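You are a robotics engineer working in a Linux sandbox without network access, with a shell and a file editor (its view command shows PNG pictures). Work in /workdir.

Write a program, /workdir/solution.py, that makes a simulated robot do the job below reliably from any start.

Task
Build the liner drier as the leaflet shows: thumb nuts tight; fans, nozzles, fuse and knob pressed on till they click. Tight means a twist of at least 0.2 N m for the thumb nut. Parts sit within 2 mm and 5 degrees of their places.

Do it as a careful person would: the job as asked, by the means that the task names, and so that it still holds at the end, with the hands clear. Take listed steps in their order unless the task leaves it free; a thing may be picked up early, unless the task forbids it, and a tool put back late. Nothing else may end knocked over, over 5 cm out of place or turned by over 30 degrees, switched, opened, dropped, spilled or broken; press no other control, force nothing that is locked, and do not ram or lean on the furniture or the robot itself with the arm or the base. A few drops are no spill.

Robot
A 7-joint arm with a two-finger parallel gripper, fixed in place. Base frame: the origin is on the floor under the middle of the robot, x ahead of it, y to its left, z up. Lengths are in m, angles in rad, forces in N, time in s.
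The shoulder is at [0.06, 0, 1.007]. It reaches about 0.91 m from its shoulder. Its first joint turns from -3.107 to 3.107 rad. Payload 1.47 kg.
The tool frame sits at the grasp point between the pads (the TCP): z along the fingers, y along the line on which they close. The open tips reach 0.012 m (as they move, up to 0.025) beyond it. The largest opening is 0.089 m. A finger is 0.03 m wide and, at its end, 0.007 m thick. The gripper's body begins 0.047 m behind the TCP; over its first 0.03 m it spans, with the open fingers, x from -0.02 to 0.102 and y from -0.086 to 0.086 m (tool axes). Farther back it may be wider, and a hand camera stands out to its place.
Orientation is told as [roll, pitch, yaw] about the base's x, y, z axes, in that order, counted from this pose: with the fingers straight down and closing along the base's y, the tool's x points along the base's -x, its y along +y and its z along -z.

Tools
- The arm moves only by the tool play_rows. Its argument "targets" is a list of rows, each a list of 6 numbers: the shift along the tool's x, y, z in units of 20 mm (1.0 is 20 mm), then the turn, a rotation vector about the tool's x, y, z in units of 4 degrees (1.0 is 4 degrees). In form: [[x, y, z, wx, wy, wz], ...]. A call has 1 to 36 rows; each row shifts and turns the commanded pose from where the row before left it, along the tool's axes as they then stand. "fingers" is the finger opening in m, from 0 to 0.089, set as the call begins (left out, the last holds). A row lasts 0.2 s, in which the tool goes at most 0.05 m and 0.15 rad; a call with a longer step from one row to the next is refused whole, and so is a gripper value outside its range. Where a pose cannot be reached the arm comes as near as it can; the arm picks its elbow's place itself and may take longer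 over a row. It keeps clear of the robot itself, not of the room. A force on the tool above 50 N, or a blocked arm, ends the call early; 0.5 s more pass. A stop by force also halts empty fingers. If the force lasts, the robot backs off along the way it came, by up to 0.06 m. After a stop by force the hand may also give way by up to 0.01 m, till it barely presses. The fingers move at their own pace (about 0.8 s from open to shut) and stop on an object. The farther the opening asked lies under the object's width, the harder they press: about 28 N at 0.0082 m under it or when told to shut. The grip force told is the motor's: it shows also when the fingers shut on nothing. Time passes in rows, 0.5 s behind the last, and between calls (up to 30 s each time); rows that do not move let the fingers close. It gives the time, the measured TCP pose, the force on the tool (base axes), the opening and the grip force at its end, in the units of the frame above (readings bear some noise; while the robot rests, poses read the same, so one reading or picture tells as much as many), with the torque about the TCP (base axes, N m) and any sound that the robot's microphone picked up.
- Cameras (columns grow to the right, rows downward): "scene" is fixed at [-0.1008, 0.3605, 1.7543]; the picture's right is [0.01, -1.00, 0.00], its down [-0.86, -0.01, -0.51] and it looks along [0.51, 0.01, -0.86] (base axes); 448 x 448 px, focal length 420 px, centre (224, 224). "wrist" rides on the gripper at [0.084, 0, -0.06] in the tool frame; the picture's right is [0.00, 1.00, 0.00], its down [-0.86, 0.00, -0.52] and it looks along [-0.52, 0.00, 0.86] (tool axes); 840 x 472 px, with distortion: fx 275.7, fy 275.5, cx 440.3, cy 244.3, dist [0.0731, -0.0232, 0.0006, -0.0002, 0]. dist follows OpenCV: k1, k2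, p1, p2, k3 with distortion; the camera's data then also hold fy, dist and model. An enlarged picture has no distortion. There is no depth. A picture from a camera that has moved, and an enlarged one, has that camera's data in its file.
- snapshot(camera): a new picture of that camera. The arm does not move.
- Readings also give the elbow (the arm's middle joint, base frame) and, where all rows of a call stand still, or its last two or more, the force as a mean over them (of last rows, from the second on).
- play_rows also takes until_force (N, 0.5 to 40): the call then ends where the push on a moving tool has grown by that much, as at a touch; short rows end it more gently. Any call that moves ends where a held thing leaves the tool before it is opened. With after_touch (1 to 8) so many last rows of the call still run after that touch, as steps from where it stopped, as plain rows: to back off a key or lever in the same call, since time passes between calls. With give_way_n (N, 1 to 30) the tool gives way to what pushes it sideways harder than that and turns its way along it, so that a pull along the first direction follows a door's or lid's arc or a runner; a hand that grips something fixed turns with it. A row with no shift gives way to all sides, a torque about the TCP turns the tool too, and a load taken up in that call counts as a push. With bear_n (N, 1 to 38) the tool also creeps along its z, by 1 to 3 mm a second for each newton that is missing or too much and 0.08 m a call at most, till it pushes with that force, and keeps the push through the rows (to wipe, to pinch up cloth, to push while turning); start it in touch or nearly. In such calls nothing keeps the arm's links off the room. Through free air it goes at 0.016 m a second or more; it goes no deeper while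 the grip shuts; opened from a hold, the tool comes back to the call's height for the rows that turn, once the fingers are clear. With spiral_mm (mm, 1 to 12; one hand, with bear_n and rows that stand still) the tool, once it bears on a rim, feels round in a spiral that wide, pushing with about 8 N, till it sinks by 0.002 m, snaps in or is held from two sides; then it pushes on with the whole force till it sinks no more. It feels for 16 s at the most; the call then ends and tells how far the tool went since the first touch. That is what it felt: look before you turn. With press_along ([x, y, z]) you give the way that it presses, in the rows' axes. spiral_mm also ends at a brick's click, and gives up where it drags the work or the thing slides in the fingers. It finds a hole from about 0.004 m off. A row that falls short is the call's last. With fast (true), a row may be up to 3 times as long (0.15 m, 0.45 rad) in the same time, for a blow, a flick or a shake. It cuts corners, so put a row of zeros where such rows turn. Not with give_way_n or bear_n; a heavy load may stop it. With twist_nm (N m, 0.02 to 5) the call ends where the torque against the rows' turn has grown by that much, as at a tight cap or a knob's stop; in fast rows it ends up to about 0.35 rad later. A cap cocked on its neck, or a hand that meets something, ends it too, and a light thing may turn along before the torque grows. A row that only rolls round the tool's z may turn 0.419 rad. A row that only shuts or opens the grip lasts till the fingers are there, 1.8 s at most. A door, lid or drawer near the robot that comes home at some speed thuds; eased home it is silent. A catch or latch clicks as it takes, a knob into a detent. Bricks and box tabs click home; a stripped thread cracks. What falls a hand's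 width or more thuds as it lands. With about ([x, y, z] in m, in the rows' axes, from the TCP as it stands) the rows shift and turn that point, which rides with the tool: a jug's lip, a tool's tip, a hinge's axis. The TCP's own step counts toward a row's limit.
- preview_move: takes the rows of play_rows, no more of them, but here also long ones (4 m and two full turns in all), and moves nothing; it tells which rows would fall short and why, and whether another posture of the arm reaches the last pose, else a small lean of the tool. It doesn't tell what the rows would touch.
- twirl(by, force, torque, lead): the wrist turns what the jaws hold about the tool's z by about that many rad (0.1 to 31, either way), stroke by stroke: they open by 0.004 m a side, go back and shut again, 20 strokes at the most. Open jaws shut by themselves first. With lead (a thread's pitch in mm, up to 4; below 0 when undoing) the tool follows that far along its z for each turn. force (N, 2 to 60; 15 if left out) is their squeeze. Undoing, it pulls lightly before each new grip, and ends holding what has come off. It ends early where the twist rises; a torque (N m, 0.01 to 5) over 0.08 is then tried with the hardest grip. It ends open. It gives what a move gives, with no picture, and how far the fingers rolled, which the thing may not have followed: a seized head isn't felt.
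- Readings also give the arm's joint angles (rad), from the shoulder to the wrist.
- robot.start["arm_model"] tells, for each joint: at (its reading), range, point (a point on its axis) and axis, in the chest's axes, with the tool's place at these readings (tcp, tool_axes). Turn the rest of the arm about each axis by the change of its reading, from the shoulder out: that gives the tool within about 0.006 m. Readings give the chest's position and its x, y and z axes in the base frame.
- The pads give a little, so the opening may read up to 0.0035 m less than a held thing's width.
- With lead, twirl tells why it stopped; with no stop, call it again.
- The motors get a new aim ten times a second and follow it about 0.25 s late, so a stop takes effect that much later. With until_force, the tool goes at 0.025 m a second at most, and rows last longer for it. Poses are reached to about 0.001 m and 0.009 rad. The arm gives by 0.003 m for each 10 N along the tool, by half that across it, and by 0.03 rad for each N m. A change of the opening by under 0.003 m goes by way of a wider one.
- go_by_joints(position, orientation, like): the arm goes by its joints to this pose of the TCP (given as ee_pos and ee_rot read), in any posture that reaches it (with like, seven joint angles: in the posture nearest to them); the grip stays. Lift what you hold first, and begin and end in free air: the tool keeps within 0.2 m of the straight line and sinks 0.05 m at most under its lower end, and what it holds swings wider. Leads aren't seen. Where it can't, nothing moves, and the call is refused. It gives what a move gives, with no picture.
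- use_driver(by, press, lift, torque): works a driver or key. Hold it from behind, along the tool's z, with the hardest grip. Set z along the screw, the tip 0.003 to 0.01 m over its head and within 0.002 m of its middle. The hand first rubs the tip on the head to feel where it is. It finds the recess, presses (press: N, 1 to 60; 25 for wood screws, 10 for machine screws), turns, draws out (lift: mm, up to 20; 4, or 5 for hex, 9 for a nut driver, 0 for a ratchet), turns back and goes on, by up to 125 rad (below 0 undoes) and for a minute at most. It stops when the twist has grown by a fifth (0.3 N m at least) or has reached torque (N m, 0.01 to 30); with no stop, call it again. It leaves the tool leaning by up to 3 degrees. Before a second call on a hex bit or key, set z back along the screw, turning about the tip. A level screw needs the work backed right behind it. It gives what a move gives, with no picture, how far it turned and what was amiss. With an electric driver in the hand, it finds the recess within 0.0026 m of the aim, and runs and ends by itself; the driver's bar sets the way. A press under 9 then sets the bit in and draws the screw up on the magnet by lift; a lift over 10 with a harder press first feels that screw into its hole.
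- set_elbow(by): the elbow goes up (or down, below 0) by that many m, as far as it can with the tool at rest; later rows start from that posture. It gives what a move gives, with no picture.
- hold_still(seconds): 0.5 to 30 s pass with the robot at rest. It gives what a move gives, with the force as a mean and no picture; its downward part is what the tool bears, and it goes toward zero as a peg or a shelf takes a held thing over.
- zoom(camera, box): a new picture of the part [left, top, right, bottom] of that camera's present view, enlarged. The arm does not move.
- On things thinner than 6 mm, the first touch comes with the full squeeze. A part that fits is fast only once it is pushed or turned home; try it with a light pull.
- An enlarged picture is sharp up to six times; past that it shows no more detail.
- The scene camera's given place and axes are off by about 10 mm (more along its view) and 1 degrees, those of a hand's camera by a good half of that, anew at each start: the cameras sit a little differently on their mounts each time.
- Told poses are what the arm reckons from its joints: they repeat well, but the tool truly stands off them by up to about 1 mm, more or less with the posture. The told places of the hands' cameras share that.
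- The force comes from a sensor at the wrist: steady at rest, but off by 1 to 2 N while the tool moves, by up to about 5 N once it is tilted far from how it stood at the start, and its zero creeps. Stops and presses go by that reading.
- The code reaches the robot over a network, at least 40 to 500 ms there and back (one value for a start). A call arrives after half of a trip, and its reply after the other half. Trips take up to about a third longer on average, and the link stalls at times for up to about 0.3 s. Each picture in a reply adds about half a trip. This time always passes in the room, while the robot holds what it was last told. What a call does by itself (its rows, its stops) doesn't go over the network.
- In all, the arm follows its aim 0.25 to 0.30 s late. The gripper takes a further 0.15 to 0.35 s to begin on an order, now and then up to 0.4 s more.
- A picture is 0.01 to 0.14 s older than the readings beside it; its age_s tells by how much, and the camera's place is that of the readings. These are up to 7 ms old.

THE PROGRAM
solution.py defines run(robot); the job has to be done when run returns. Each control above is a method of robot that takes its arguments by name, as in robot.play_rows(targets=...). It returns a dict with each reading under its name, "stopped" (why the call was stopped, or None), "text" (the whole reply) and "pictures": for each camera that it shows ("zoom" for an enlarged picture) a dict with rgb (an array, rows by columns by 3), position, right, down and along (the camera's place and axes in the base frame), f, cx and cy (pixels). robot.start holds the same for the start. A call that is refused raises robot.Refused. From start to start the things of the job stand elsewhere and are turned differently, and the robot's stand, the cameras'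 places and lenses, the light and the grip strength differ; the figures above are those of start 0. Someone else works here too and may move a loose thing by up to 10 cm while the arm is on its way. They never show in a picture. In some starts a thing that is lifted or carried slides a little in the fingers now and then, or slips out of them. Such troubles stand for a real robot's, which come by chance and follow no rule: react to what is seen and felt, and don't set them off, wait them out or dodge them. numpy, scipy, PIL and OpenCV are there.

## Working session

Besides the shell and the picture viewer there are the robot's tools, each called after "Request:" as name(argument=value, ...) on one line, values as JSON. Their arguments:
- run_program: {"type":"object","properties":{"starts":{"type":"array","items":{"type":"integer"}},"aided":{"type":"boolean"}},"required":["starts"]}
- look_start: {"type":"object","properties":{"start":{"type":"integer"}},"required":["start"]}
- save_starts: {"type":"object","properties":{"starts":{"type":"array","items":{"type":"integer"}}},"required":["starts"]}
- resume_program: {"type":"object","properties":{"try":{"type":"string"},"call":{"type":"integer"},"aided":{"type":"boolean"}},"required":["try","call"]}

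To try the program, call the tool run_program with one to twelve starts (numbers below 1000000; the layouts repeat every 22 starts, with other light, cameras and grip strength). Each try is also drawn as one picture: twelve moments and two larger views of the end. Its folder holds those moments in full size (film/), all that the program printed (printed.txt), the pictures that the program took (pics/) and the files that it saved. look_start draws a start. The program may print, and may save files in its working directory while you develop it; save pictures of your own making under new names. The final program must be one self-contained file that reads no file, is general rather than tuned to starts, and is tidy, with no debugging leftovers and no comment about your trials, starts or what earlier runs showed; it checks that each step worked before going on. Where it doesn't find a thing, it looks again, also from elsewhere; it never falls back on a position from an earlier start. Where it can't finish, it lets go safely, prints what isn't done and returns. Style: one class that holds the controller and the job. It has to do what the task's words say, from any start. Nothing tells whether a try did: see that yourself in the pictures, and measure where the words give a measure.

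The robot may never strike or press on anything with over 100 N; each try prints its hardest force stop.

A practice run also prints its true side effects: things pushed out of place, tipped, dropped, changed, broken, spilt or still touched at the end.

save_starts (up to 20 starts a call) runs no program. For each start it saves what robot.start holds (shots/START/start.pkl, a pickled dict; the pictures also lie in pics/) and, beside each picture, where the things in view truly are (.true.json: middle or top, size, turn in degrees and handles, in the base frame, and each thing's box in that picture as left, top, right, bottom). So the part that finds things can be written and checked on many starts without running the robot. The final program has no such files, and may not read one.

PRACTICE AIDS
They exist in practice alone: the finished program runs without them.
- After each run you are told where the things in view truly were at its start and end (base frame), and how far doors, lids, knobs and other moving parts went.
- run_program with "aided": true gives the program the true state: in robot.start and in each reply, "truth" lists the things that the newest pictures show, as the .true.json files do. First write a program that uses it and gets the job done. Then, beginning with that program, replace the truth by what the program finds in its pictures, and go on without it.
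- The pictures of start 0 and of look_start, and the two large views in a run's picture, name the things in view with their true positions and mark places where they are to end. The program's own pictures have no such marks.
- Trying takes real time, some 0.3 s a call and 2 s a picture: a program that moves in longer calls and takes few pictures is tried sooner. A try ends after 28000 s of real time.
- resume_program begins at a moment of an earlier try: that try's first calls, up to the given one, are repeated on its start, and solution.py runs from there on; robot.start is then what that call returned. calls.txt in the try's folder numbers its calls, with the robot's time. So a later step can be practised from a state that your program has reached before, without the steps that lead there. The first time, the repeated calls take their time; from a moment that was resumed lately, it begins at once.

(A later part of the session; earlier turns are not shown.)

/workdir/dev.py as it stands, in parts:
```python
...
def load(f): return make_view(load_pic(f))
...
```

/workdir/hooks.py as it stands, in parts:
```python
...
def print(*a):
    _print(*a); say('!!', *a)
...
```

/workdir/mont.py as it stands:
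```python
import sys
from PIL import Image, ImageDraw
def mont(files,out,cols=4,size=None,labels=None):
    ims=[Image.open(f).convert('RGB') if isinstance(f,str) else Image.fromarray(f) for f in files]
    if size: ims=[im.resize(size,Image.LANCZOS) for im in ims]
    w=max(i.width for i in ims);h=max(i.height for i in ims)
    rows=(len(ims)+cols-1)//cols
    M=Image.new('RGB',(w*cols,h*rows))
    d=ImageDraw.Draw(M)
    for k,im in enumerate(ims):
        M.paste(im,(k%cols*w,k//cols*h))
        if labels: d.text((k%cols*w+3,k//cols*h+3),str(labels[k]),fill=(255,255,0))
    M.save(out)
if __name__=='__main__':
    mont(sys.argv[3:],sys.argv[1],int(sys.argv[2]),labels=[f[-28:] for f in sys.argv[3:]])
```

```bash
cd /workdir && ls runs/015_start9 | head -30; awk '/=== step 11/,/=== step 12/' runs/015_start9/full.txt | sed -E "s/\{'hardest[^}]*\}//; s/ q\[.*//; s/ T\[[^]]*\]//" | cut -c1-170 | head -130
```

```text
calls.txt
film
film.png
full.txt
log.txt
o0032_loc.jpg
o0034_loc.jpg
o0039_grip.jpg
o0042_base.jpg
o0042_grip.jpg
o0052_base.jpg
o0052_insp.jpg
o0055_loc.jpg
o0057_loc.jpg
o0062_rev.jpg
o0065_loc.jpg
o0067_loc.jpg
o0072_grip.jpg
o0075_base.jpg
o0075_grip.jpg
o0085_base.jpg
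o0085_insp.jpg
o0088_loc.jpg
o0090_loc.jpg
o0095_grip.jpg
o0098_base.jpg
o0098_grip.jpg
o0109_base.jpg
o0109_insp.jpg
o0112_loc.jpg
   === step 11 filter call 308 cpu 48
   plan 3.21 grip [-0. -17. 33.] [51. -51. 79.] r0.54
   #309 play_ fingers=0.079 n13 p[107.5 563.9 876.2] F[0.1 -0.4 -0.3] w79.7 mF[-0.11, -0.09, 0.15] |||
#309 play_ fingers=0.079 n13 p[107.5 563.9 876.2] F[ 0.1 -0.4 -0.3] w79.7 mF[-0.11, -0.09, 0.15] ||| t607.6
   locate 3.52 share 0.78 [0.39 -2.29 2.17] [-1.8 -0.1 0.5] tilt 92.2
   plan 3.67 grip [-0. -19. 32.] [47. -47. 81.] r0.53
   #312 play_ fingers=0.079 n7 p[111.7 571.3 871.2] F[0.2 0. -0.3] w79.7 mF[0.35, -0.22, -0.1] |||
#312 play_ fingers=0.079 n7 p[111.7 571.3 871.2] F[ 0.2  0.  -0.3] w79.7 mF[0.35, -0.22, -0.1] ||| t610.6
   locate 0.55 share 0.78 [0.08 -0.39 -0.06] [-1.2 0. 0. ] tilt 91.1
   #315 play_ n3 p[95.4 551. 816.4] F[0. -0.3 -0.3] w79.7 mF |||
#315 play_  n3 p[ 95.4 551.  816.4] F[ 0.  -0.3 -0.3] w79.7 mF ||| t612.3
   locate 0.69 share 0.75 [0.01 -0.05 0.18] [-1. -0. -0.] tilt 90.0
   #317 play_ until_force=5 n10 p[80.8 533.8 777.1] F[0.2 -0.1 -0.3] w79.7 mF |||
#317 play_ until_force=5 n10 p[ 80.8 533.8 777.1] F[ 0.2 -0.1 -0.3] w79.7 mF ||| t615.2
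   #318 play_ until_force=5 n5 p[78.8 533. 772.2] F[0.2 -0.4 -0.1] w79.7 mF |||
#318 play_ until_force=5 n5 p[ 78.8 533.  772.2] F[ 0.2 -0.4 -0.1] w79.7 mF ||| t616.8
   #319 play_ fingers=0 n1 p[78.5 533. 772.2] F[0.4 0. -0.2] w70.1 mF[0.47, -0.16, -0.14] |||
#319 play_ fingers=0 n1 p[ 78.5 533.  772.2] F[ 0.4  0.  -0.2] w70.1 mF[0.47, -0.16, -0.14] ||| t618.7
   #320 play_ n4 p[79. 532.6 822.5] F[0.4 -0.2 -0.6] w70.1 mF |||
#320 play_  n4 p[ 79.  532.6 822.5] F[ 0.4 -0.2 -0.6] w70.1 mF ||| t620.2
   grip share 0.73 [-0.3 -0.6 -0. ] [-0.4 0.7 -0.3]
   #322 play_ n28 p[569.4 199.5 809.1] F[0.4 -0.5 -0.3] w70.1 mF |||
#322 play_  n28 p[569.4 199.5 809.1] F[ 0.4 -0.5 -0.3] w70.1 mF ||| t626.9
#323 set_e by=0.15 n0 p[569.  200.  809.5] F[-0.1  0.1 -0.6] w70.1 t628.4
   grip share 0.75 [2.4 -0.1 1.8] [-0.3 2.3 0.1]
   #325 play_ until_force=4 n7 p[570.2 197.9 783.6] F[0.3 -0.3 -0.3] w70.1 mF |||
#325 play_ until_force=4 n7 p[570.2 197.9 783.6] F[ 0.3 -0.3 -0.3] w70.1 mF ||| t630.7
   #326 play_ until_force=3 n5 p[570.7 198.8 779.8] F[0.4 -0.3 1.5] w70.1 mF |||
#326 play_ until_force=3 n5 p[570.7 198.8 779.8] F[ 0.4 -0.3  1.5] w70.1 mF ||| t632.3
   #327 play_ fingers=0.0811 n1 p[570. 199.1 778.5] F[0.1 -0.1 -0.3] w80.9 mF[0.35, -0.26, 0.6] |||
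#327 play_ fingers=0.0811 n1 p[570.  199.1 778.5] F[ 0.1 -0.1 -0.3] w80.9 mF[0.35, -0.26, 0.6] ||| t633.6
   #328 play_ n4 p[596.3 165.7 805.5] F[0.1 -0.1 -0.7] w80.9 mF |||
#328 play_  n4 p[596.3 165.7 805.5] F[ 0.1 -0.1 -0.7] w80.9 mF ||| t635.0
   plan 0.10 final grip [0. 0. 38.] [0. 0. 90.] r0.54
   #329 play_ fingers=0.079 n36 p[561.6 210.1 888.5] F[0.4 -0.4 -0.6] w78.7 mF |||
#329 play_ fingers=0.079 n36 p[561.6 210.1 888.5] F[ 0.4 -0.4 -0.6] w78.7 mF ||| t643.2
   #330 play_ fingers=0.079 n5 p[558.4 213.8 896.2] F[0.1 -0.2 -0.2] w78.7 mF[0.45, -0.38, -0.35] |||
#330 play_ fingers=0.079 n5 p[558.4 213.8 896.2] F[ 0.1 -0.2 -0.2] w78.7 mF[0.45, -0.38, -0.35] ||| t644.8
   locate 1.85 share 0.78 [-0.12 1.57 -0.77] [1. -0.2 0. ] tilt 1.0
   #333 play_ n3 p[558.1 213. 835.1] F[0.6 -0.2 0.1] w78.7 mF |||
#333 play_  n3 p[558.1 213.  835.1] F[ 0.6 -0.2  0.1] w78.7 mF ||| t646.5
   locate 1.09 share 0.73 [-0.01 -0.45 0.74] [-1. 0.2 0.1] tilt 0.0
   #335 play_ until_force=5 n10 p[558.1 215.2 789.9] F[0.5 0.1 -0.9] w78.7 mF |||
#335 play_ until_force=5 n10 p[558.1 215.2 789.9] F[ 0.5  0.1 -0.9] w78.7 mF ||| t649.4
   #336 play_ until_force=5 n5 p[557.8 214. 785.6] F[0.4 -0.5 -0.3] w78.7 mF |||
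#336 play_ until_force=5 n5 p[557.8 214.  785.6] F[ 0.4 -0.5 -0.3] w78.7 mF ||| t651.0
   #337 play_ fingers=0 n1 p[557.8 214. 785.8] F[0.3 -0.5 -0.4] w70.1 mF[0.32, -0.37, -0.22] |||
#337 play_ fingers=0 n1 p[557.8 214.  785.8] F[ 0.3 -0.5 -0.4] w70.1 mF[0.32, -0.37, -0.22] ||| t652.7
   #338 play_ n4 p[558.1 213.9 835.9] F[0.1 -0.5 -0.4] w70.1 mF |||
#338 play_  n4 p[558.1 213.9 835.9] F[ 0.1 -0.5 -0.4] w70.1 mF ||| t654.1
   grip share 0.59 [-0.9 0.5 -0.4] [0.1 -2.4 0.2]
   #340 play_ n21 p[405. 422.3 844. ] F[0.3 -0.1 -0.2] w70.1 mF |||
#340 play_  n21 p[405.  422.3 844. ] F[ 0.3 -0.1 -0.2] w70.1 mF ||| t659.4
   grip share 0.57 [-0.8 -0.3 0.5] [0.1 -0.2 -0. ]
   base share 0.80 [-3.47 -0.99 -0.49] [0. -0. -0.]
   seat [-3.45 -0.98 -0.47] [0. -0. -0.] tool at seat [402.37 423.6 805.71]
   #343 play_ n1 p[402. 423.8 842.7] F[0.4 -0.1 -0.3] w70.1 mF |||
#343 play_  n1 p[402.  423.8 842.7] F[ 0.4 -0.1 -0.3] w70.1 mF ||| t660.7
   #344 play_ until_force=4 n5 p[403. 423.2 825.2] F[0.3 -0.3 -0.6] w70.1 mF |||
#344 play_ until_force=4 n5 p[403.  423.2 825.2] F[ 0.3 -0.3 -0.6] w70.1 mF ||| t662.3
   #345 play_ n1 p[401.8 423.1 824.8] F[-0.2 0. -0.4] w70.1 mF |||
#345 play_  n1 p[401.8 423.1 824.8] F[-0.2  0.  -0.4] w70.1 mF ||| t663.1
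   #346 play_ n1 p[403.4 424.5 826.2] F[0.2 0.1 -0.6] w70.1 mF |||
#346 play_  n1 p[403.4 424.5 826.2] F[ 0.2  0.1 -0.6] w70.1 mF ||| t664.0
   #347 play_ n1 p[401.9 422.9 824.7] F[-0.3 -0.6 -0.5] w70.1 mF |||
#347 play_  n1 p[401.9 422.9 824.7] F[-0.3 -0.6 -0.5] w70.1 mF ||| t664.8
   #348 play_ until_force=4 n22 p[402. 423.1 809.3] F[-0.6 -0.8 -0.8] w70.1 mF |row 18: touch||
#348 play_ until_force=4 n22 p[402.  423.1 809.3] F[-0.6 -0.8 -0.8] w70.1 mF |row 18: touch|| t668.9
   grip share 0.47 [9.4 -0.1 -4.2] [-0.2 21.3 -0.2]
   #350 play_ n3 p[402.9 423.5 824.2] F[0.4 -0.2 -0.4] w70.1 mF |||
#350 play_  n3 p[402.9 423.5 824.2] F[ 0.4 -0.2 -0.4] w70.1 mF ||| t670.4
   #351 play_ n18 p[122.4 514.1 811.6] F[0.2 -0.2 -0.4] w70.1 mF |||
#351 play_  n18 p[122.4 514.1 811.6] F[ 0.2 -0.2 -0.4] w70.1 mF ||| t675.0
   grip share 0.54 [-9.4 -0.3 3.7] [-0. -21.3 0.2]
   #353 play_ until_force=4 n6 p[122.2 511.4 790.6] F[0.4 0. -0.6] w70.1 mF |||
#353 play_ until_force=4 n6 p[122.2 511.4 790.6] F[ 0.4  0.  -0.6] w70.1 mF ||| t677.1
   #354 play_ until_force=3 n7 p[123. 510.7 786.3] F[0.2 -0.2 0. ] w70.1 mF |row 6: touch||
#354 play_ until_force=3 n7 p[123.  510.7 786.3] F[ 0.2 -0.2  0. ] w70.1 mF |row 6: touch|| t679.0
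   #355 play_ fingers=0.0811 n1 p[123. 510.7 786.4] F[0.4 -0.3 -0.5] w80.9 mF[0.3, -0.23, -0.29] |||
#355 play_ fingers=0.0811 n1 p[123.  510.7 786.4] F[ 0.4 -0.3 -0.5] w80.9 mF[0.3, -0.23, -0.29] ||| t680.7
   #356 play_ n4 p[122.7 508.1 836.2] F[0.1 -0.3 -0.7] w80.9 mF |||
#356 play_  n4 p[122.7 508.1 836.2] F[ 0.1 -0.3 -0.7] w80.9 mF ||| t682.1
   plan 0.05 final grip [0. 0. 38.] [0. 0. 90.] r0.51
   #357 play_ fingers=0.079 n7 p[122.4 510.2 896.1] F[0.2 -0.1 -0.6] w78.7 mF[0.3, -0.23, -0.46] |||
#357 play_ fingers=0.079 n7 p[122.4 510.2 896.1] F[ 0.2 -0.1 -0.6] w78.7 mF[0.3, -0.23, -0.46] ||| t685.0
   locate 1.75 share 0.73 [0.65 0.82 -1.18] [-0.7 -0. -0.6] tilt 0.7
   #360 play_ n3 p[123.6 512.1 834.2] F[0.7 -0.5 -0.5] w78.7 mF |||
#360 play_  n3 p[123.6 512.1 834.2] F[ 0.7 -0.5 -0.5] w78.7 mF ||| t687.0
   locate 1.27 share 0.69 [0.11 0.53 1.17] [0.7 0. -0.1] tilt 0.0
   #362 play_ until_force=5 n9 p[123.2 512. 790.6] F[0.1 0.1 -0.5] w78.7 mF |||
#362 play_ until_force=5 n9 p[123.2 512.  790.6] F[ 0.1  0.1 -0.5] w78.7 mF ||| t689.7
   #363 play_ until_force=5 n5 p[123.1 511.8 785.7] F[0.1 -0.4 -0.7] w78.7 mF |||
#363 play_ until_force=5 n5 p[123.1 511.8 785.7] F[ 0.1 -0.4 -0.7] w78.7 mF ||| t691.3
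   #364 play_ fingers=0 n1 p[123. 511.9 786. ] F[-0.1 -0.1 -0.4] w70.1 mF[0.16, -0.15, -0.54] |||
#364 play_ fingers=0 n1 p[123.  511.9 786. ] F[-0.1 -0.1 -0.4] w70.1 mF[0.16, -0.15, -0.54] ||| t693.1
   #365 play_ n4 p[122.9 511.8 835.4] F[0.5 -0.4 -0.9] w70.1 mF |||
#365 play_  n4 p[122.9 511.8 835.4] F[ 0.5 -0.4 -0.9] w70.1 mF ||| t694.5
   grip share 0.57 [-1. -0.3 -0.6] [-0. -2.3 -0.1]
   #367 play_ n15 p[405.9 421.6 845.2] F[-0.2 -0.1 -0.2] w70.1 mF |||
#367 play_  n15 p[405.9 421.6 845.2] F[-0.2 -0.1 -0.2] w70.1 mF ||| t698.6
   grip share 0.61 [-0.6 -0.2 0.6] [-0. -0.3 -0.1]
   base share 0.76 [-3.45 -1.27 -0.28] [0. 0. -0.]
   seat [-3.44 -1.26 -0.25] [0. 0. -0.] tool at seat [402.2 422.98 805.9 ]
   #370 play_ n1 p[401.4 423.2 843. ] F[0.4 -0.2 -0.8] w70.1 mF |||
#370 play_  n1 p[401.4 423.2 843. ] F[ 0.4 -0.2 -0.8] w70.1 mF ||| t699.9
   #371 play_ until_force=4 n5 p[402.9 423.1 825. ] F[-0.2 0.3 -0.6] w70.1 mF |||
#371 play_ until_force=4 n5 p[402.9 423.1 825. ] F[-0.2  0.3 -0.6] w70.1 mF ||| t701.5
   #372 play_ n1 p[401.5 422.8 826.5] F[0.5 0.1 -0.9] w70.1 mF |||
#372 play_  n1 p[401.5 422.8 826.5] F[ 0.5  0.1 -0.9] w70.1 mF ||| t702.4
   #373 play_ n1 p[402.6 423.2 825.1] F[0.2 0. -0.8] w70.1 mF |||
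#373 play_  n1 p[402.6 423.2 825.1] F[ 0.2  0.  -0.8] w70.1 mF ||| t703.2
   #374 play_ n1 p[402.5 423.5 825.2] F[0.6 -0.2 -0.6] w70.1 mF |||
#374 play_  n1 p[402.5 423.5 825.2] F[ 0.6 -0.2 -0.6] w70.1 mF ||| t704.0
   #375 play_ until_force=4 n23 p[401.5 422.4 821.4] F[-0.2 -0.6 -0.4] w70.1 mF |row 7: touch||
#375 play_ until_force=4 n23 p[401.5 422.4 821.4] F[-0.2 -0.6 -0.4] w70.1 mF |row 7: touch|| t706.0
   #376 play_ bear_n=8 spiral_mm=3 n5 p[402.3 423.8 805. ] F[-4.9 -8.1 8.4] w70.1 mF[0.14, -0.23, 6.45] ||{'the tool went since the first touch': [0.0006, 0.0014, -0.0002
#376 play_ bear_n=8 spiral_mm=3 n5 p[402.3 423.8 805. ] F[-4.9 -8.1  8.4] w70.1 mF[0.14, -0.23, 6.45] ||{'the tool went since the first touch': [0.0006, 0.0014, -0.0002],
   #377 play_ n1 p[402. 423.8 805.2] F[-1.6 -4.5 2.2] w70.1 mF |||
#377 play_  n1 p[402.  423.8 805.2] F[-1.6 -4.5  2.2] w70.1 mF ||| t725.1
   #378 play_ n1 p[401.8 423.7 805.2] F[-0.6 -2.5 0.6] w70.1 mF |||
#378 play_  n1 p[401.8 423.7 805.2] F[-0.6 -2.5  0.6] w70.1 mF ||| t725.9
   #379 play_ fingers=0.0701 n1 p[402.6 425. 806.1] F[1.7 -1. 0.1] w70.4 mF[0.3, -1.01, -0.12] |||
#379 play_ fingers=0.0701 n1 p[402.6 425.  806.1] F[ 1.7 -1.   0.1] w70.4 mF[0.3, -1.01, -0.12] ||| t727.4
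   #380 play_ n4 p[401. 423.6 855.6] F[0.3 0. -1.1] w70.7 mF |||
#380 play_  n4 p[401.  423.6 855.6] F[ 0.3  0.  -1.1] w70.7 mF ||| t728.9
   base share 0.54 [-0.73 0.8 1.91] [0.2 0.2 -0.1]
   inspect share 0.31 on base [-0.08 60.16 -19.36] tilt 3.4
   === step 12 heater barrel call 382 cpu 55
```

```bash
cd /workdir && awk '/=== step 14/,/end cpu/' runs/015_start9/full.txt | grep -v '^#[0-9]* play_ *n' | sed -E "s/ q\[.*//; s/ T\[[^]]*\]//" | grep -E "bear|inspect|until|step|seat|grip" | cut -c1-520 | tail -32
```

```text
   === step 14 nozzle call 437 cpu 61
   plan 0.23 final grip [0. 0. 32.] [0. 0. 0.] r0.46
   #443 play_ until_force=5 n10 p[515.7 23.5 785.1] F[0.5 0. -0.1] w63.2 mF ||{'hardest press of base, trunk or arm so far': '45 N', 'stops so far': '4, the hardest at 50 N'}|
#443 play_ until_force=5 n10 p[515.7  23.5 785.1] F[ 0.5  0.  -0.1] w63.2 mF ||{'hardest press of base, trunk or arm so far': '45 N', 'stops so far': '4, the hardest at 50 N'}| t809.5
   #444 play_ until_force=5 n5 p[514.7 22.6 781. ] F[0.6 -0.4 -0.3] w63.2 mF ||{'hardest press of base, trunk or arm so far': '45 N', 'stops so far': '4, the hardest at 50 N'}|
#444 play_ until_force=5 n5 p[514.7  22.6 781. ] F[ 0.6 -0.4 -0.3] w63.2 mF ||{'hardest press of base, trunk or arm so far': '45 N', 'stops so far': '4, the hardest at 50 N'}| t811.1
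   grip share 0.61 [0.2 0.7 0. ] [-0.1 0.2 -0. ]
   grip share 0.56 [-0.8 -0.2 0.1] [-0. 0. 0.]
   seat [1.04 3.28 1.15] [0.1 -0.4 -0.3] tool at seat [289.35 450.49 904.25]
   #452 play_ until_force=4 n5 p[290. 450.5 914.5] F[0.8 -0.2 -0.4] w53.3 mF ||{'hardest press of base, trunk or arm so far': '45 N', 'stops so far': '4, the hardest at 50 N'}|
#452 play_ until_force=4 n5 p[290.  450.5 914.5] F[ 0.8 -0.2 -0.4] w53.3 mF ||{'hardest press of base, trunk or arm so far': '45 N', 'stops so far': '4, the hardest at 50 N'}| t822.8
   #456 play_ until_force=4 n15 p[288.8 449.7 909.9] F[0.5 -0.5 -0.3] w53.3 mF |row 9: touch|{'hardest press of base, trunk or arm so far': '45 N', 'stops so far': '4, the hardest at 50 N'}|
#456 play_ until_force=4 n15 p[288.8 449.7 909.9] F[ 0.5 -0.5 -0.3] w53.3 mF |row 9: touch|{'hardest press of base, trunk or arm so far': '45 N', 'stops so far': '4, the hardest at 50 N'}| t827.6
   #457 play_ bear_n=8 spiral_mm=3 n5 p[290.3 450.1 906.2] F[0.4 -0.5 -0.2] w53.3 mF[-1.03, -4.48, 6.66] |row 5: it sank and bears again, or is held from two sides|{'the tool went since the first touch': [0.0013, -0.0005, -0.0035], 'heard': 'snap', 'hardest press of base, trunk or arm so far': '45 N', 'stops so far': '4, the hardest at 50 N'}|
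#457 play_ bear_n=8 spiral_mm=3 n5 p[290.3 450.1 906.2] F[ 0.4 -0.5 -0.2] w53.3 mF[-1.03, -4.48, 6.66] |row 5: it sank and bears again, or is held from two sides|{'the tool went since the first touch': [0.0013, -0.0005, -0.0035], 'heard': 'snap', 'hardest press of base, trunk or arm so far': '45 N', 'stops so far': '4, the hardest at 50 N'}| t833.9
   inspect share 0.68 on base [-99.75 0.4 86.33] tilt 3.0
   === step 15 nozzle call 461 cpu 63
   plan 0.81 final grip [-9. 0. 32.] [0. 0. 0.] r0.71
   #467 play_ until_force=5 n10 p[143.1 707.3 783. ] F[0.5 -0.1 -0.1] w63.2 mF ||{'hardest press of base, trunk or arm so far': '45 N', 'stops so far': '4, the hardest at 50 N'}|
#467 play_ until_force=5 n10 p[143.1 707.3 783. ] F[ 0.5 -0.1 -0.1] w63.2 mF ||{'hardest press of base, trunk or arm so far': '45 N', 'stops so far': '4, the hardest at 50 N'}| t846.1
   #468 play_ until_force=5 n3 p[144.5 707.4 781.4] F[0.5 -0.3 -0.5] w63.2 mF ||{'hardest press of base, trunk or arm so far': '45 N', 'stops so far': '4, the hardest at 50 N'}|
#468 play_ until_force=5 n3 p[144.5 707.4 781.4] F[ 0.5 -0.3 -0.5] w63.2 mF ||{'hardest press of base, trunk or arm so far': '45 N', 'stops so far': '4, the hardest at 50 N'}| t847.4
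   grip share 0.64 [-0.5 -0.1 -0.7] [-0.1 0.3 0. ]
   grip share 0.62 [-0.1 -0.1 1. ] [0.1 -0.1 0. ]
   seat [-1.34 4.62 0.13] [0. -0. -0.] tool at seat [425.33 305.67 903.82]
   #476 play_ until_force=4 n5 p[425.4 306.3 914.3] F[0.4 -0.4 -0.7] w53.9 mF ||{'hardest press of base, trunk or arm so far': '45 N', 'stops so far': '4, the hardest at 50 N'}|
#476 play_ until_force=4 n5 p[425.4 306.3 914.3] F[ 0.4 -0.4 -0.7] w53.9 mF ||{'hardest press of base, trunk or arm so far': '45 N', 'stops so far': '4, the hardest at 50 N'}| t859.5
   #479 play_ until_force=4 n15 p[425.6 305.8 910.4] F[0.6 -0.6 -0.8] w53.9 mF |row 9: touch|{'hardest press of base, trunk or arm so far': '45 N', 'stops so far': '4, the hardest at 50 N'}|
#479 play_ until_force=4 n15 p[425.6 305.8 910.4] F[ 0.6 -0.6 -0.8] w53.9 mF |row 9: touch|{'hardest press of base, trunk or arm so far': '45 N', 'stops so far': '4, the hardest at 50 N'}| t863.6
   #480 play_ bear_n=8 spiral_mm=3 n5 p[424.9 305.1 905.6] F[0.6 0.5 -0.5] w53.9 mF[-0.77, -0.9, 6.74] |row 5: it sank and bears again, or is held from two sides|{'the tool went since the first touch': [-0.0008, -0.0006, -0.0046], 'heard': 'snap', 'hardest press of base, trunk or arm so far': '45 N', 'stops so far': '4, the hardest at 50 N'}|
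#480 play_ bear_n=8 spiral_mm=3 n5 p[424.9 305.1 905.6] F[ 0.6  0.5 -0.5] w53.9 mF[-0.77, -0.9, 6.74] |row 5: it sank and bears again, or is held from two sides|{'the tool went since the first touch': [-0.0008, -0.0006, -0.0046], 'heard': 'snap', 'hardest press of base, trunk or arm so far': '45 N', 'stops so far': '4, the hardest at 50 N'}| t875.5
   inspect share 0.68 on base [98.38 -1.36 85.62] tilt 0.4
```

```bash
cd /workdir && ls shots/9 shots/9/pics; python3 - <<'E'
import json,glob
d=json.load(open(glob.glob('shots/9/pics/*scene*.true.json')[0]))
for t in (d if isinstance(d,list) else d.get('things',d)): print(str(t)[:260])
E
ls runs/015_start9 | grep -v '^o0' | tr '\n' ' '
```

```text
shots/9:
pics
start.pkl

shots/9/pics:
000_scene.json
000_scene.png
000_scene.true.json
000_wrist.json
000_wrist.png
000_wrist.true.json
{'name': 'liner drier base', 'centre': [0.364, 0.378, 0.775], 'size': [0.29, 0.16, 0.071], 'yaw': -44.0, 'tilt': 0, 'foot_top_z': [0.74, 0.811], 'box': [155, 191, 302, 293]}
{'name': 'fan motor', 'centre': [-0.03, 0.491, 0.765], 'size': [0.028, 0.028, 0.05], 'yaw': 10.0, 'tilt': 0, 'foot_top_z': [0.74, 0.79], 'box': [46, 214, 62, 234]}
{'name': 'air duct', 'centre': [0.251, 0.623, 0.781], 'size': [0.066, 0.066, 0.066], 'yaw': -15.0, 'tilt': 0, 'foot_top_z': [0.748, 0.814], 'box': [158, 157, 184, 192]}
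{'name': 'heater barrel', 'centre': [0.007, 0.584, 0.766], 'size': [0.054, 0.054, 0.036], 'yaw': -57.0, 'tilt': 0, 'foot_top_z': [0.748, 0.784], 'box': [61, 185, 85, 208]}
{'name': 'fan motor', 'centre': [0.558, 0.149, 0.773], 'size': [0.028, 0.028, 0.05], 'yaw': -74.0, 'tilt': 0, 'foot_top_z': [0.748, 0.798], 'box': [335, 292, 352, 315]}
{'name': 'air duct', 'centre': [0.581, 0.247, 0.781], 'size': [0.066, 0.066, 0.066], 'yaw': 40.0, 'tilt': 0, 'foot_top_z': [0.748, 0.814], 'box': [322, 242, 356, 284]}
{'name': 'heater barrel', 'centre': [0.494, 0.45, 0.758], 'size': [0.054, 0.054, 0.036], 'yaw': -163.0, 'tilt': 0, 'foot_top_z': [0.74, 0.776], 'box': [265, 201, 289, 225]}
{'name': 'clamp bar', 'centre': [0.324, 0.144, 0.744], 'size': [0.143, 0.022, 0.009], 'yaw': -64.0, 'tilt': 0, 'foot_top_z': [0.74, 0.749], 'box': [201, 301, 252, 358]}
{'name': 'air filter', 'centre': [0.073, 0.525, 0.754], 'size': [0.07, 0.012, 0.042], 'yaw': -41.0, 'tilt': 90, 'foot_top_z': [0.748, 0.76], 'box': [84, 202, 117, 224]}
{'name': 'fan', 'centre': [0.269, 0.295, 0.748], 'size': [0.042, 0.042, 0.016], 'yaw': 156.0, 'tilt': 0, 'foot_top_z': [0.74, 0.756], 'box': [179, 265, 199, 283]}
{'name': 'nozzle', 'centre': [0.144, 0.717, 0.782], 'size': [0.054, 0.054, 0.069], 'yaw': -19.0, 'tilt': 0, 'foot_top_z': [0.748, 0.817], 'box': [119, 145, 139, 173]}
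{'name': 'thumb nut', 'centre': [0.014, 0.432, 0.746], 'size': [0.027, 0.027, 0.012], 'yaw': -90.0, 'tilt': 0, 'foot_top_z': [0.74, 0.752], 'box': [66, 238, 79, 249]}
{'name': 'fan', 'centre': [0.14, 0.329, 0.748], 'size': [0.042, 0.042, 0.016], 'yaw': 56.0, 'tilt': 0, 'foot_top_z': [0.74, 0.756], 'box': [118, 261, 139, 278]}
{'name': 'nozzle', 'centre': [0.515, 0.023, 0.782], 'size': [0.054, 0.054, 0.069], 'yaw': 7.0, 'tilt': 0, 'foot_top_z': [0.748, 0.817], 'box': [327, 341, 360, 380]}
{'name': 'thumb nut', 'centre': [0.57, 0.069, 0.754], 'size': [0.027, 0.027, 0.012], 'yaw': 39.0, 'tilt': 0, 'foot_top_z': [0.748, 0.76], 'box': [355, 333, 371, 349]}
{'name': 'timer knob', 'centre': [0.653, 0.091, 0.756], 'size': [0.027, 0.027, 0.017], 'yaw': 123.0, 'tilt': 0, 'foot_top_z': [0.748, 0.765], 'box': [393, 318, 410, 334]}
calls.txt film film.png full.txt log.txt pics printed.txt solution.py state00.pkl state01.pkl state02.pkl state03.pkl state04.pkl state05.pkl state06.pkl state07.pkl state08.pkl state09.pkl state10.pkl state11.pkl state12.pkl state13.pkl state14.pkl state15.pkl 
```

View /workdir/runs/015_start9/film.png

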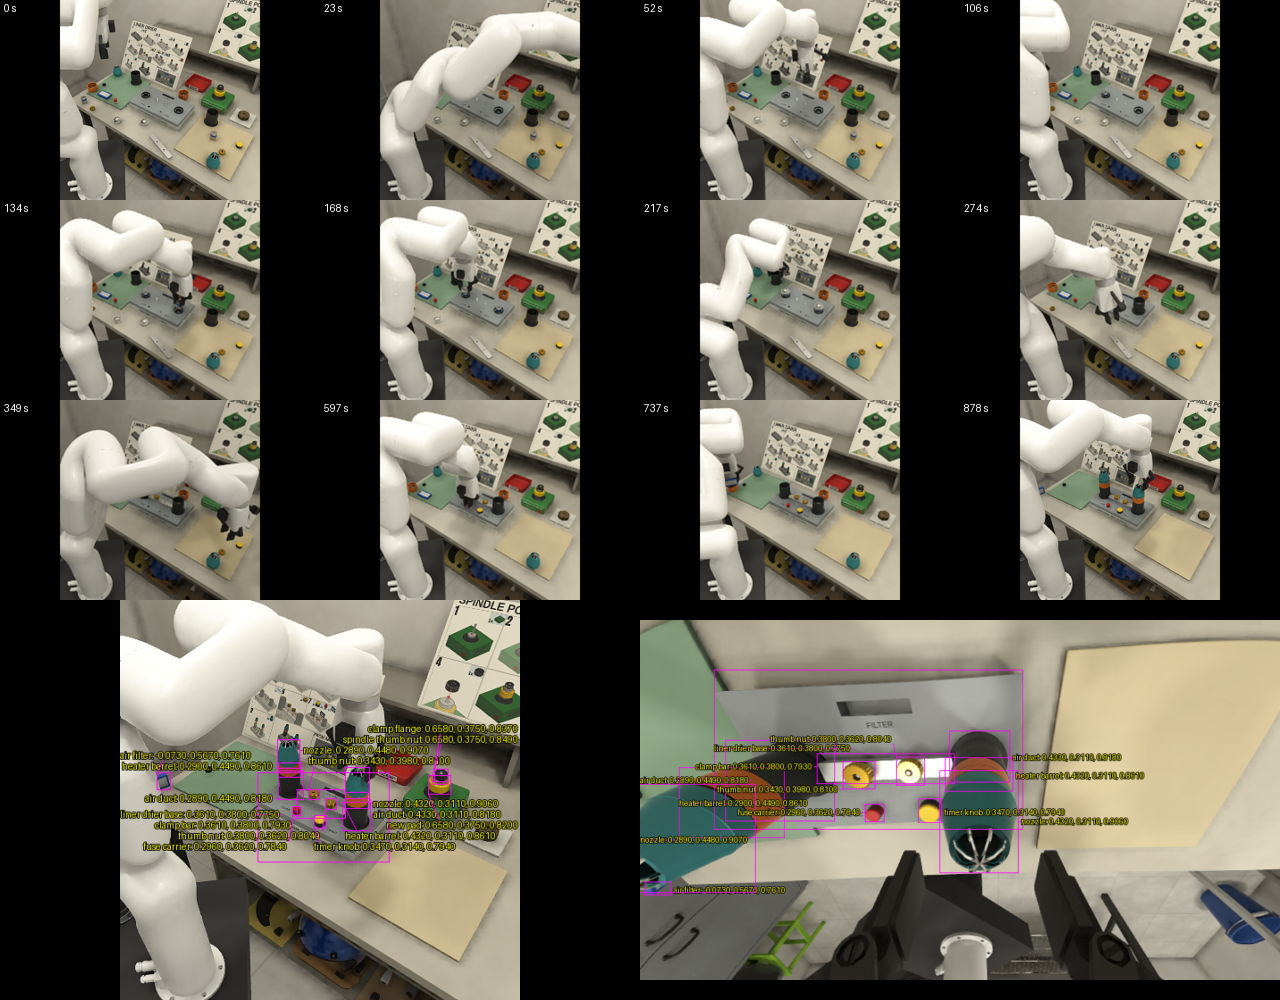

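```bash
cd /workdir && cat runs/0*/full.txt | grep '^#' | awk -F'|' 'NF>2 && $2!="" {print $2}' | sed -E 's/row [0-9]+//; s/[0-9.]+/N/g' | sort | uniq -c | cut -c1-260; cat runs/0*/full.txt | grep '^#' | grep -o "'heard': '[^']*'" | sort | uniq -c; grep -B7 -h "left the tool" runs/0*/full.txt | grep '^#' | sed -E "s/ q\[.*//; s/ T\[[^]]*\]//" | cut -c1-170; cat t20.py
```

```text
      5 : it sank and bears again, or is held from two sides
      1 : the arm was blocked
      2 : the arm was blocked (hand on something outside)
      1 : the force on the tool passed its limit at N N (the readings are from after the stop)
     29 : touch
      1 the jaws are shut, and hold nothing
      2 the twist at the wrist rose to the torque asked for
      8 'heard': 'snap'
from dev import *
KN={k.name:k for k in KINDS}
SEATS=[(MOTOR,(x,0,-17.7)) for x in WELLS]+[(FAN,(x,0,21.5)) for x in WELLS]+[(DUCT,(x,0,0)) for x in WELLS]+[(BAR,(0,0,3.2))]+[(NUT,(x,0,11.85)) for x in STUDS]+[(KNOB,(*KNOB_SHAFT,0.5)),(FUSE,(*FUSE_HOLE,-16)),(FILTER,(*SLOT,-17.7))]+[(BARREL,(x,0,57)) for x in WELLS]+[(NOZZLE,(x,0,84)) for x in WELLS]
def mk(n):
    bench,bf,bx,P=pickle.load(open('v/parts%d.pkl'%n,'rb')); E,B=pickle.load(open('/workdir/v/cal.pkl','rb'))[n]
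    site=Record(bench=bench,bare_floor=bf,bare_fixed=bx); stand_base(site,B)
    return site,[Record(kind=KN[k],pose=p) for k,p,s in P]
if __name__=='__main__':
  for n in map(int,sys.argv[1:]):
    site,parts=mk(n); out=[]; T=time.time(); done=[]
    for kind,at in SEATS:
        seat=site.base@pose(np.array(at)*MM)
        part=min([p for p in parts if p.kind is kind],key=lambda p:norm(p.pose[:3,3]-seat[:3,3]))
        parts=[p for p in parts if p is not part]
        maps=obstacles(site,[(p.kind.form,p.pose) for p in parts]+done); o=kind.name[:3]
        place=part.pose
        for i in range(4):
            t=time.time(); st,plan=next(((j,p) for j,(g,l) in enumerate(stages(site,maps,kind,place,seat)) for p in [best_transfer(maps,kind,place,g,l)] if p),(0,None)); t=time.time()-t
            if plan is None: o+=' NONE(r%.2f t%d)'%(norm((place[:3,3]-SHOULDER)[:2]),np.degrees(angle_between(place[:3,2],Z))); break
            le=[np.degrees(angle_between((p@plan.grip)[:3,2],-Z)) for p in (plan.start,plan.goal)]
            o+=':'+('S%d='%st if st else '')+'%.1f'%plan.cost+('(%d,%d)'%tuple(np.round(le)) if max(le)>7 else '')+(' %.0fs'%t if t>2 else '')
            if plan.final: break
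            place=rested(site,kind.form,squared(kind,plan.goal))
        done.append((kind.form,seat)); out+=[o]*(len(o)>8)
    print(n,'%.0fs'%(time.time()-T),*out,flush=True)
```

```bash
cd /workdir && awk '/=== step 7/,/=== step 9/' runs/015_start9/log.txt | grep -E "twirl|inspect|until_force=4.*touch|step" | cut -c1-420 | head -20; cat dev.py | head -60
```

```text
=== step 7 thumb nut call 201 cpu 39
#217 play_ until_force=4 n14 p[345.3 395.7 831. ] F[-0.6 -0.5 -0.8] w26.7 mF |row 11: touch||
#222 twirl by=30 force=15 torque=0.3 lead=1 n0 p[371.7 401.5 881. ] F[0.5 0. -0.3] w0.0 mF[0.43, -0.11, -0.24] |the jaws are shut, and hold nothing|{'the wrist leant on something, up to 7 N': '', 'hardest press of base, trunk or arm so far': '45 N', 'stops so far': '3, the hardest at 50 N', 'fingers rolled': 0.0, 'strokes': 0}|
inspect share 0.19 on base [-27.15 0.31 25.45] tilt 176.0
=== step 8 thumb nut call 226 cpu 42
#245 play_ until_force=4 n14 p[379.3 361.7 830.4] F[0.2 -0.8 0. ] w26.0 mF |row 12: touch|{'hardest press of base, trunk or arm so far': '45 N', 'stops so far': '4, the hardest at 50 N'}|
#249 twirl by=30 force=15 torque=0.3 lead=1 n0 p[380.5 362.8 830.4] F[0.6 -0.1 -0.5] w40.3 mF[0.49, -0.2, -0.4] ||{'hardest press of base, trunk or arm so far': '45 N', 'stops so far': '4, the hardest at 50 N', 'fingers rolled': 18.151, 'strokes': 7}|
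#250 twirl by=30 force=15 torque=0.3 lead=1 n0 p[380.5 362.8 828.6] F[0.3 -0.1 -0.4] w40.3 mF[0.35, 0.04, -0.35] ||{'hardest press of base, trunk or arm so far': '45 N', 'stops so far': '4, the hardest at 50 N', 'fingers rolled': 15.882, 'strokes': 6}|
#251 twirl by=30 force=15 torque=0.3 lead=1 n0 p[380.5 362.4 828.3] F[0.5 -0.2 -0.6] w40.3 mF[0.4, -0.19, -0.36] |the twist at the wrist rose to the torque asked for|{'hardest press of base, trunk or arm so far': '45 N', 'stops so far': '4, the hardest at 50 N', 'fingers rolled': 3.595, 'strokes': 4}|
inspect share 0.67 on base [26.31 -0.48 11.87] tilt 1.0
=== step 9 knob call 255 cpu 44
import glob,json,sys,os,pickle,time
from PIL import Image
_src=sorted(glob.glob('/workdir/src/*.py'))
for _f in _src: exec(compile(open(_f).read(),_f,'exec'),globals())
from mont import mont
np.set_printoptions(precision=4,suppress=True,linewidth=170)
def load_pic(f):
    d=json.load(open(f.replace('.png','.json'))); d['rgb']=np.array(Image.open(f).convert('RGB')); return d
def load(f): return make_view(load_pic(f))
def draw(view,bodies,spread=0.25,img=None,up=1,screens=()):
    im=view.rgb.copy() if img is None else img
    if up!=1: im=cv2.resize(im,None,fx=up,fy=up,interpolation=cv2.INTER_CUBIC)
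    for form,place in bodies:
        e=visible_edges(form,place,view,screens)
        if len(e)<1: continue
        pts,off,ac,w=match_edges(view,place,e,spread*MM)
        px=(project(view,pts)[0]+.5)*up-.5
        for p,k in zip(px,w): cv2.circle(im,(int(p[0]*16),int(p[1]*16)),16,(0,255,0) if k>.4 else (255,0,255),-1,cv2.LINE_AA,4)
    return im
def crop(view,im,P,half,size=400,up=1):
    px,d=project(view,np.array(P)); h=half*view.f/d*up; px=px*up
    M=np.array([[size/2/h,0,size/2-px[0]*size/2/h],[0,size/2/h,size/2-px[1]*size/2/h]])
    return cv2.warpAffine(im,M,(size,size),flags=cv2.INTER_CUBIC)
def fit_dims(make,dims,free,groups,spreads=(1,.5,.3,.2,.15),hold=(0.02,)*3+(1,)*3):
    """groups: list of [pose, views]; alternates with a joint solve on dims (mm)."""
    dims=dict(dims)
    for sp in spreads:
      for it in range(3):
        form=make(**dims); n=len(free); N=n+6*len(groups); H=np.zeros((N,N)); g=np.zeros(N)
        H[:n,:n]=np.eye(n)/1.0**2
        forms=[make(**{**dims,k:dims[k]+1e-4}) for k in free]
        for gi,G in enumerate(groups):
            s=slice(n+6*gi,n+6*gi+6); H[s,s]+=np.diag(1/np.square(hold))
            for v in G[1]:
                eye=carry(inv(G[0]),v.camera[:3,3])
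                al=lambda f:np.vstack([f.edges]+[outline(x,eye) for x in f.solids if x.profile is not None])
                E=al(form); ok=inside(v,project(v,carry(G[0],E[:,:3]))[0])&~hidden(carry(G[0],E[:,:3]+.15*MM*E[:,6:]),v.camera[:3,3],[(form,G[0])]+v.screens)
                if ok.sum()<5: continue
                pts,off,ac,w=match_edges(v,G[0],E[ok],sp*MM)
                J=np.zeros((len(pts),N)); J[:,s]=np.c_[ac,np.cross(pts-G[0][:3,3],ac)]
                for k,f in enumerate(forms):
                    E2=al(f)
                    if len(E2)==len(E): J[:,k]=np.sum(((E2[ok,:3]-E[ok,:3])/1e-4)@G[0][:3,:3].T*ac,1)
                W=J.T*w/(2*sp*MM)**2; H+=W@J; g+=W@off
        d=np.linalg.solve(H,g)
        for k,name in enumerate(free): dims[name]+=d[k]
        for gi,G in enumerate(groups): G[0]=nudged(G[0],d[n+6*gi:n+6*gi+6])
    sd=np.sqrt(np.diag(np.linalg.inv(H))[:n])
    print({k:(round(float(dims[k]),2),round(float(s),2)) for k,s in zip(free,sd)})
    return dims
import types
class _U(pickle.Unpickler):
    def find_class(s,m,n):
        return super().find_class(m,n)
def datasets():
    D={}
    for f in sorted(glob.glob('/workdir/runs/0*_start*/data.pkl')):
        D[int(f.split('_start')[1].split('/')[0])]=f
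    return dict(sorted(D.items()))
def get(n): return pickle.load(open(datasets()[n],'rb'))
```

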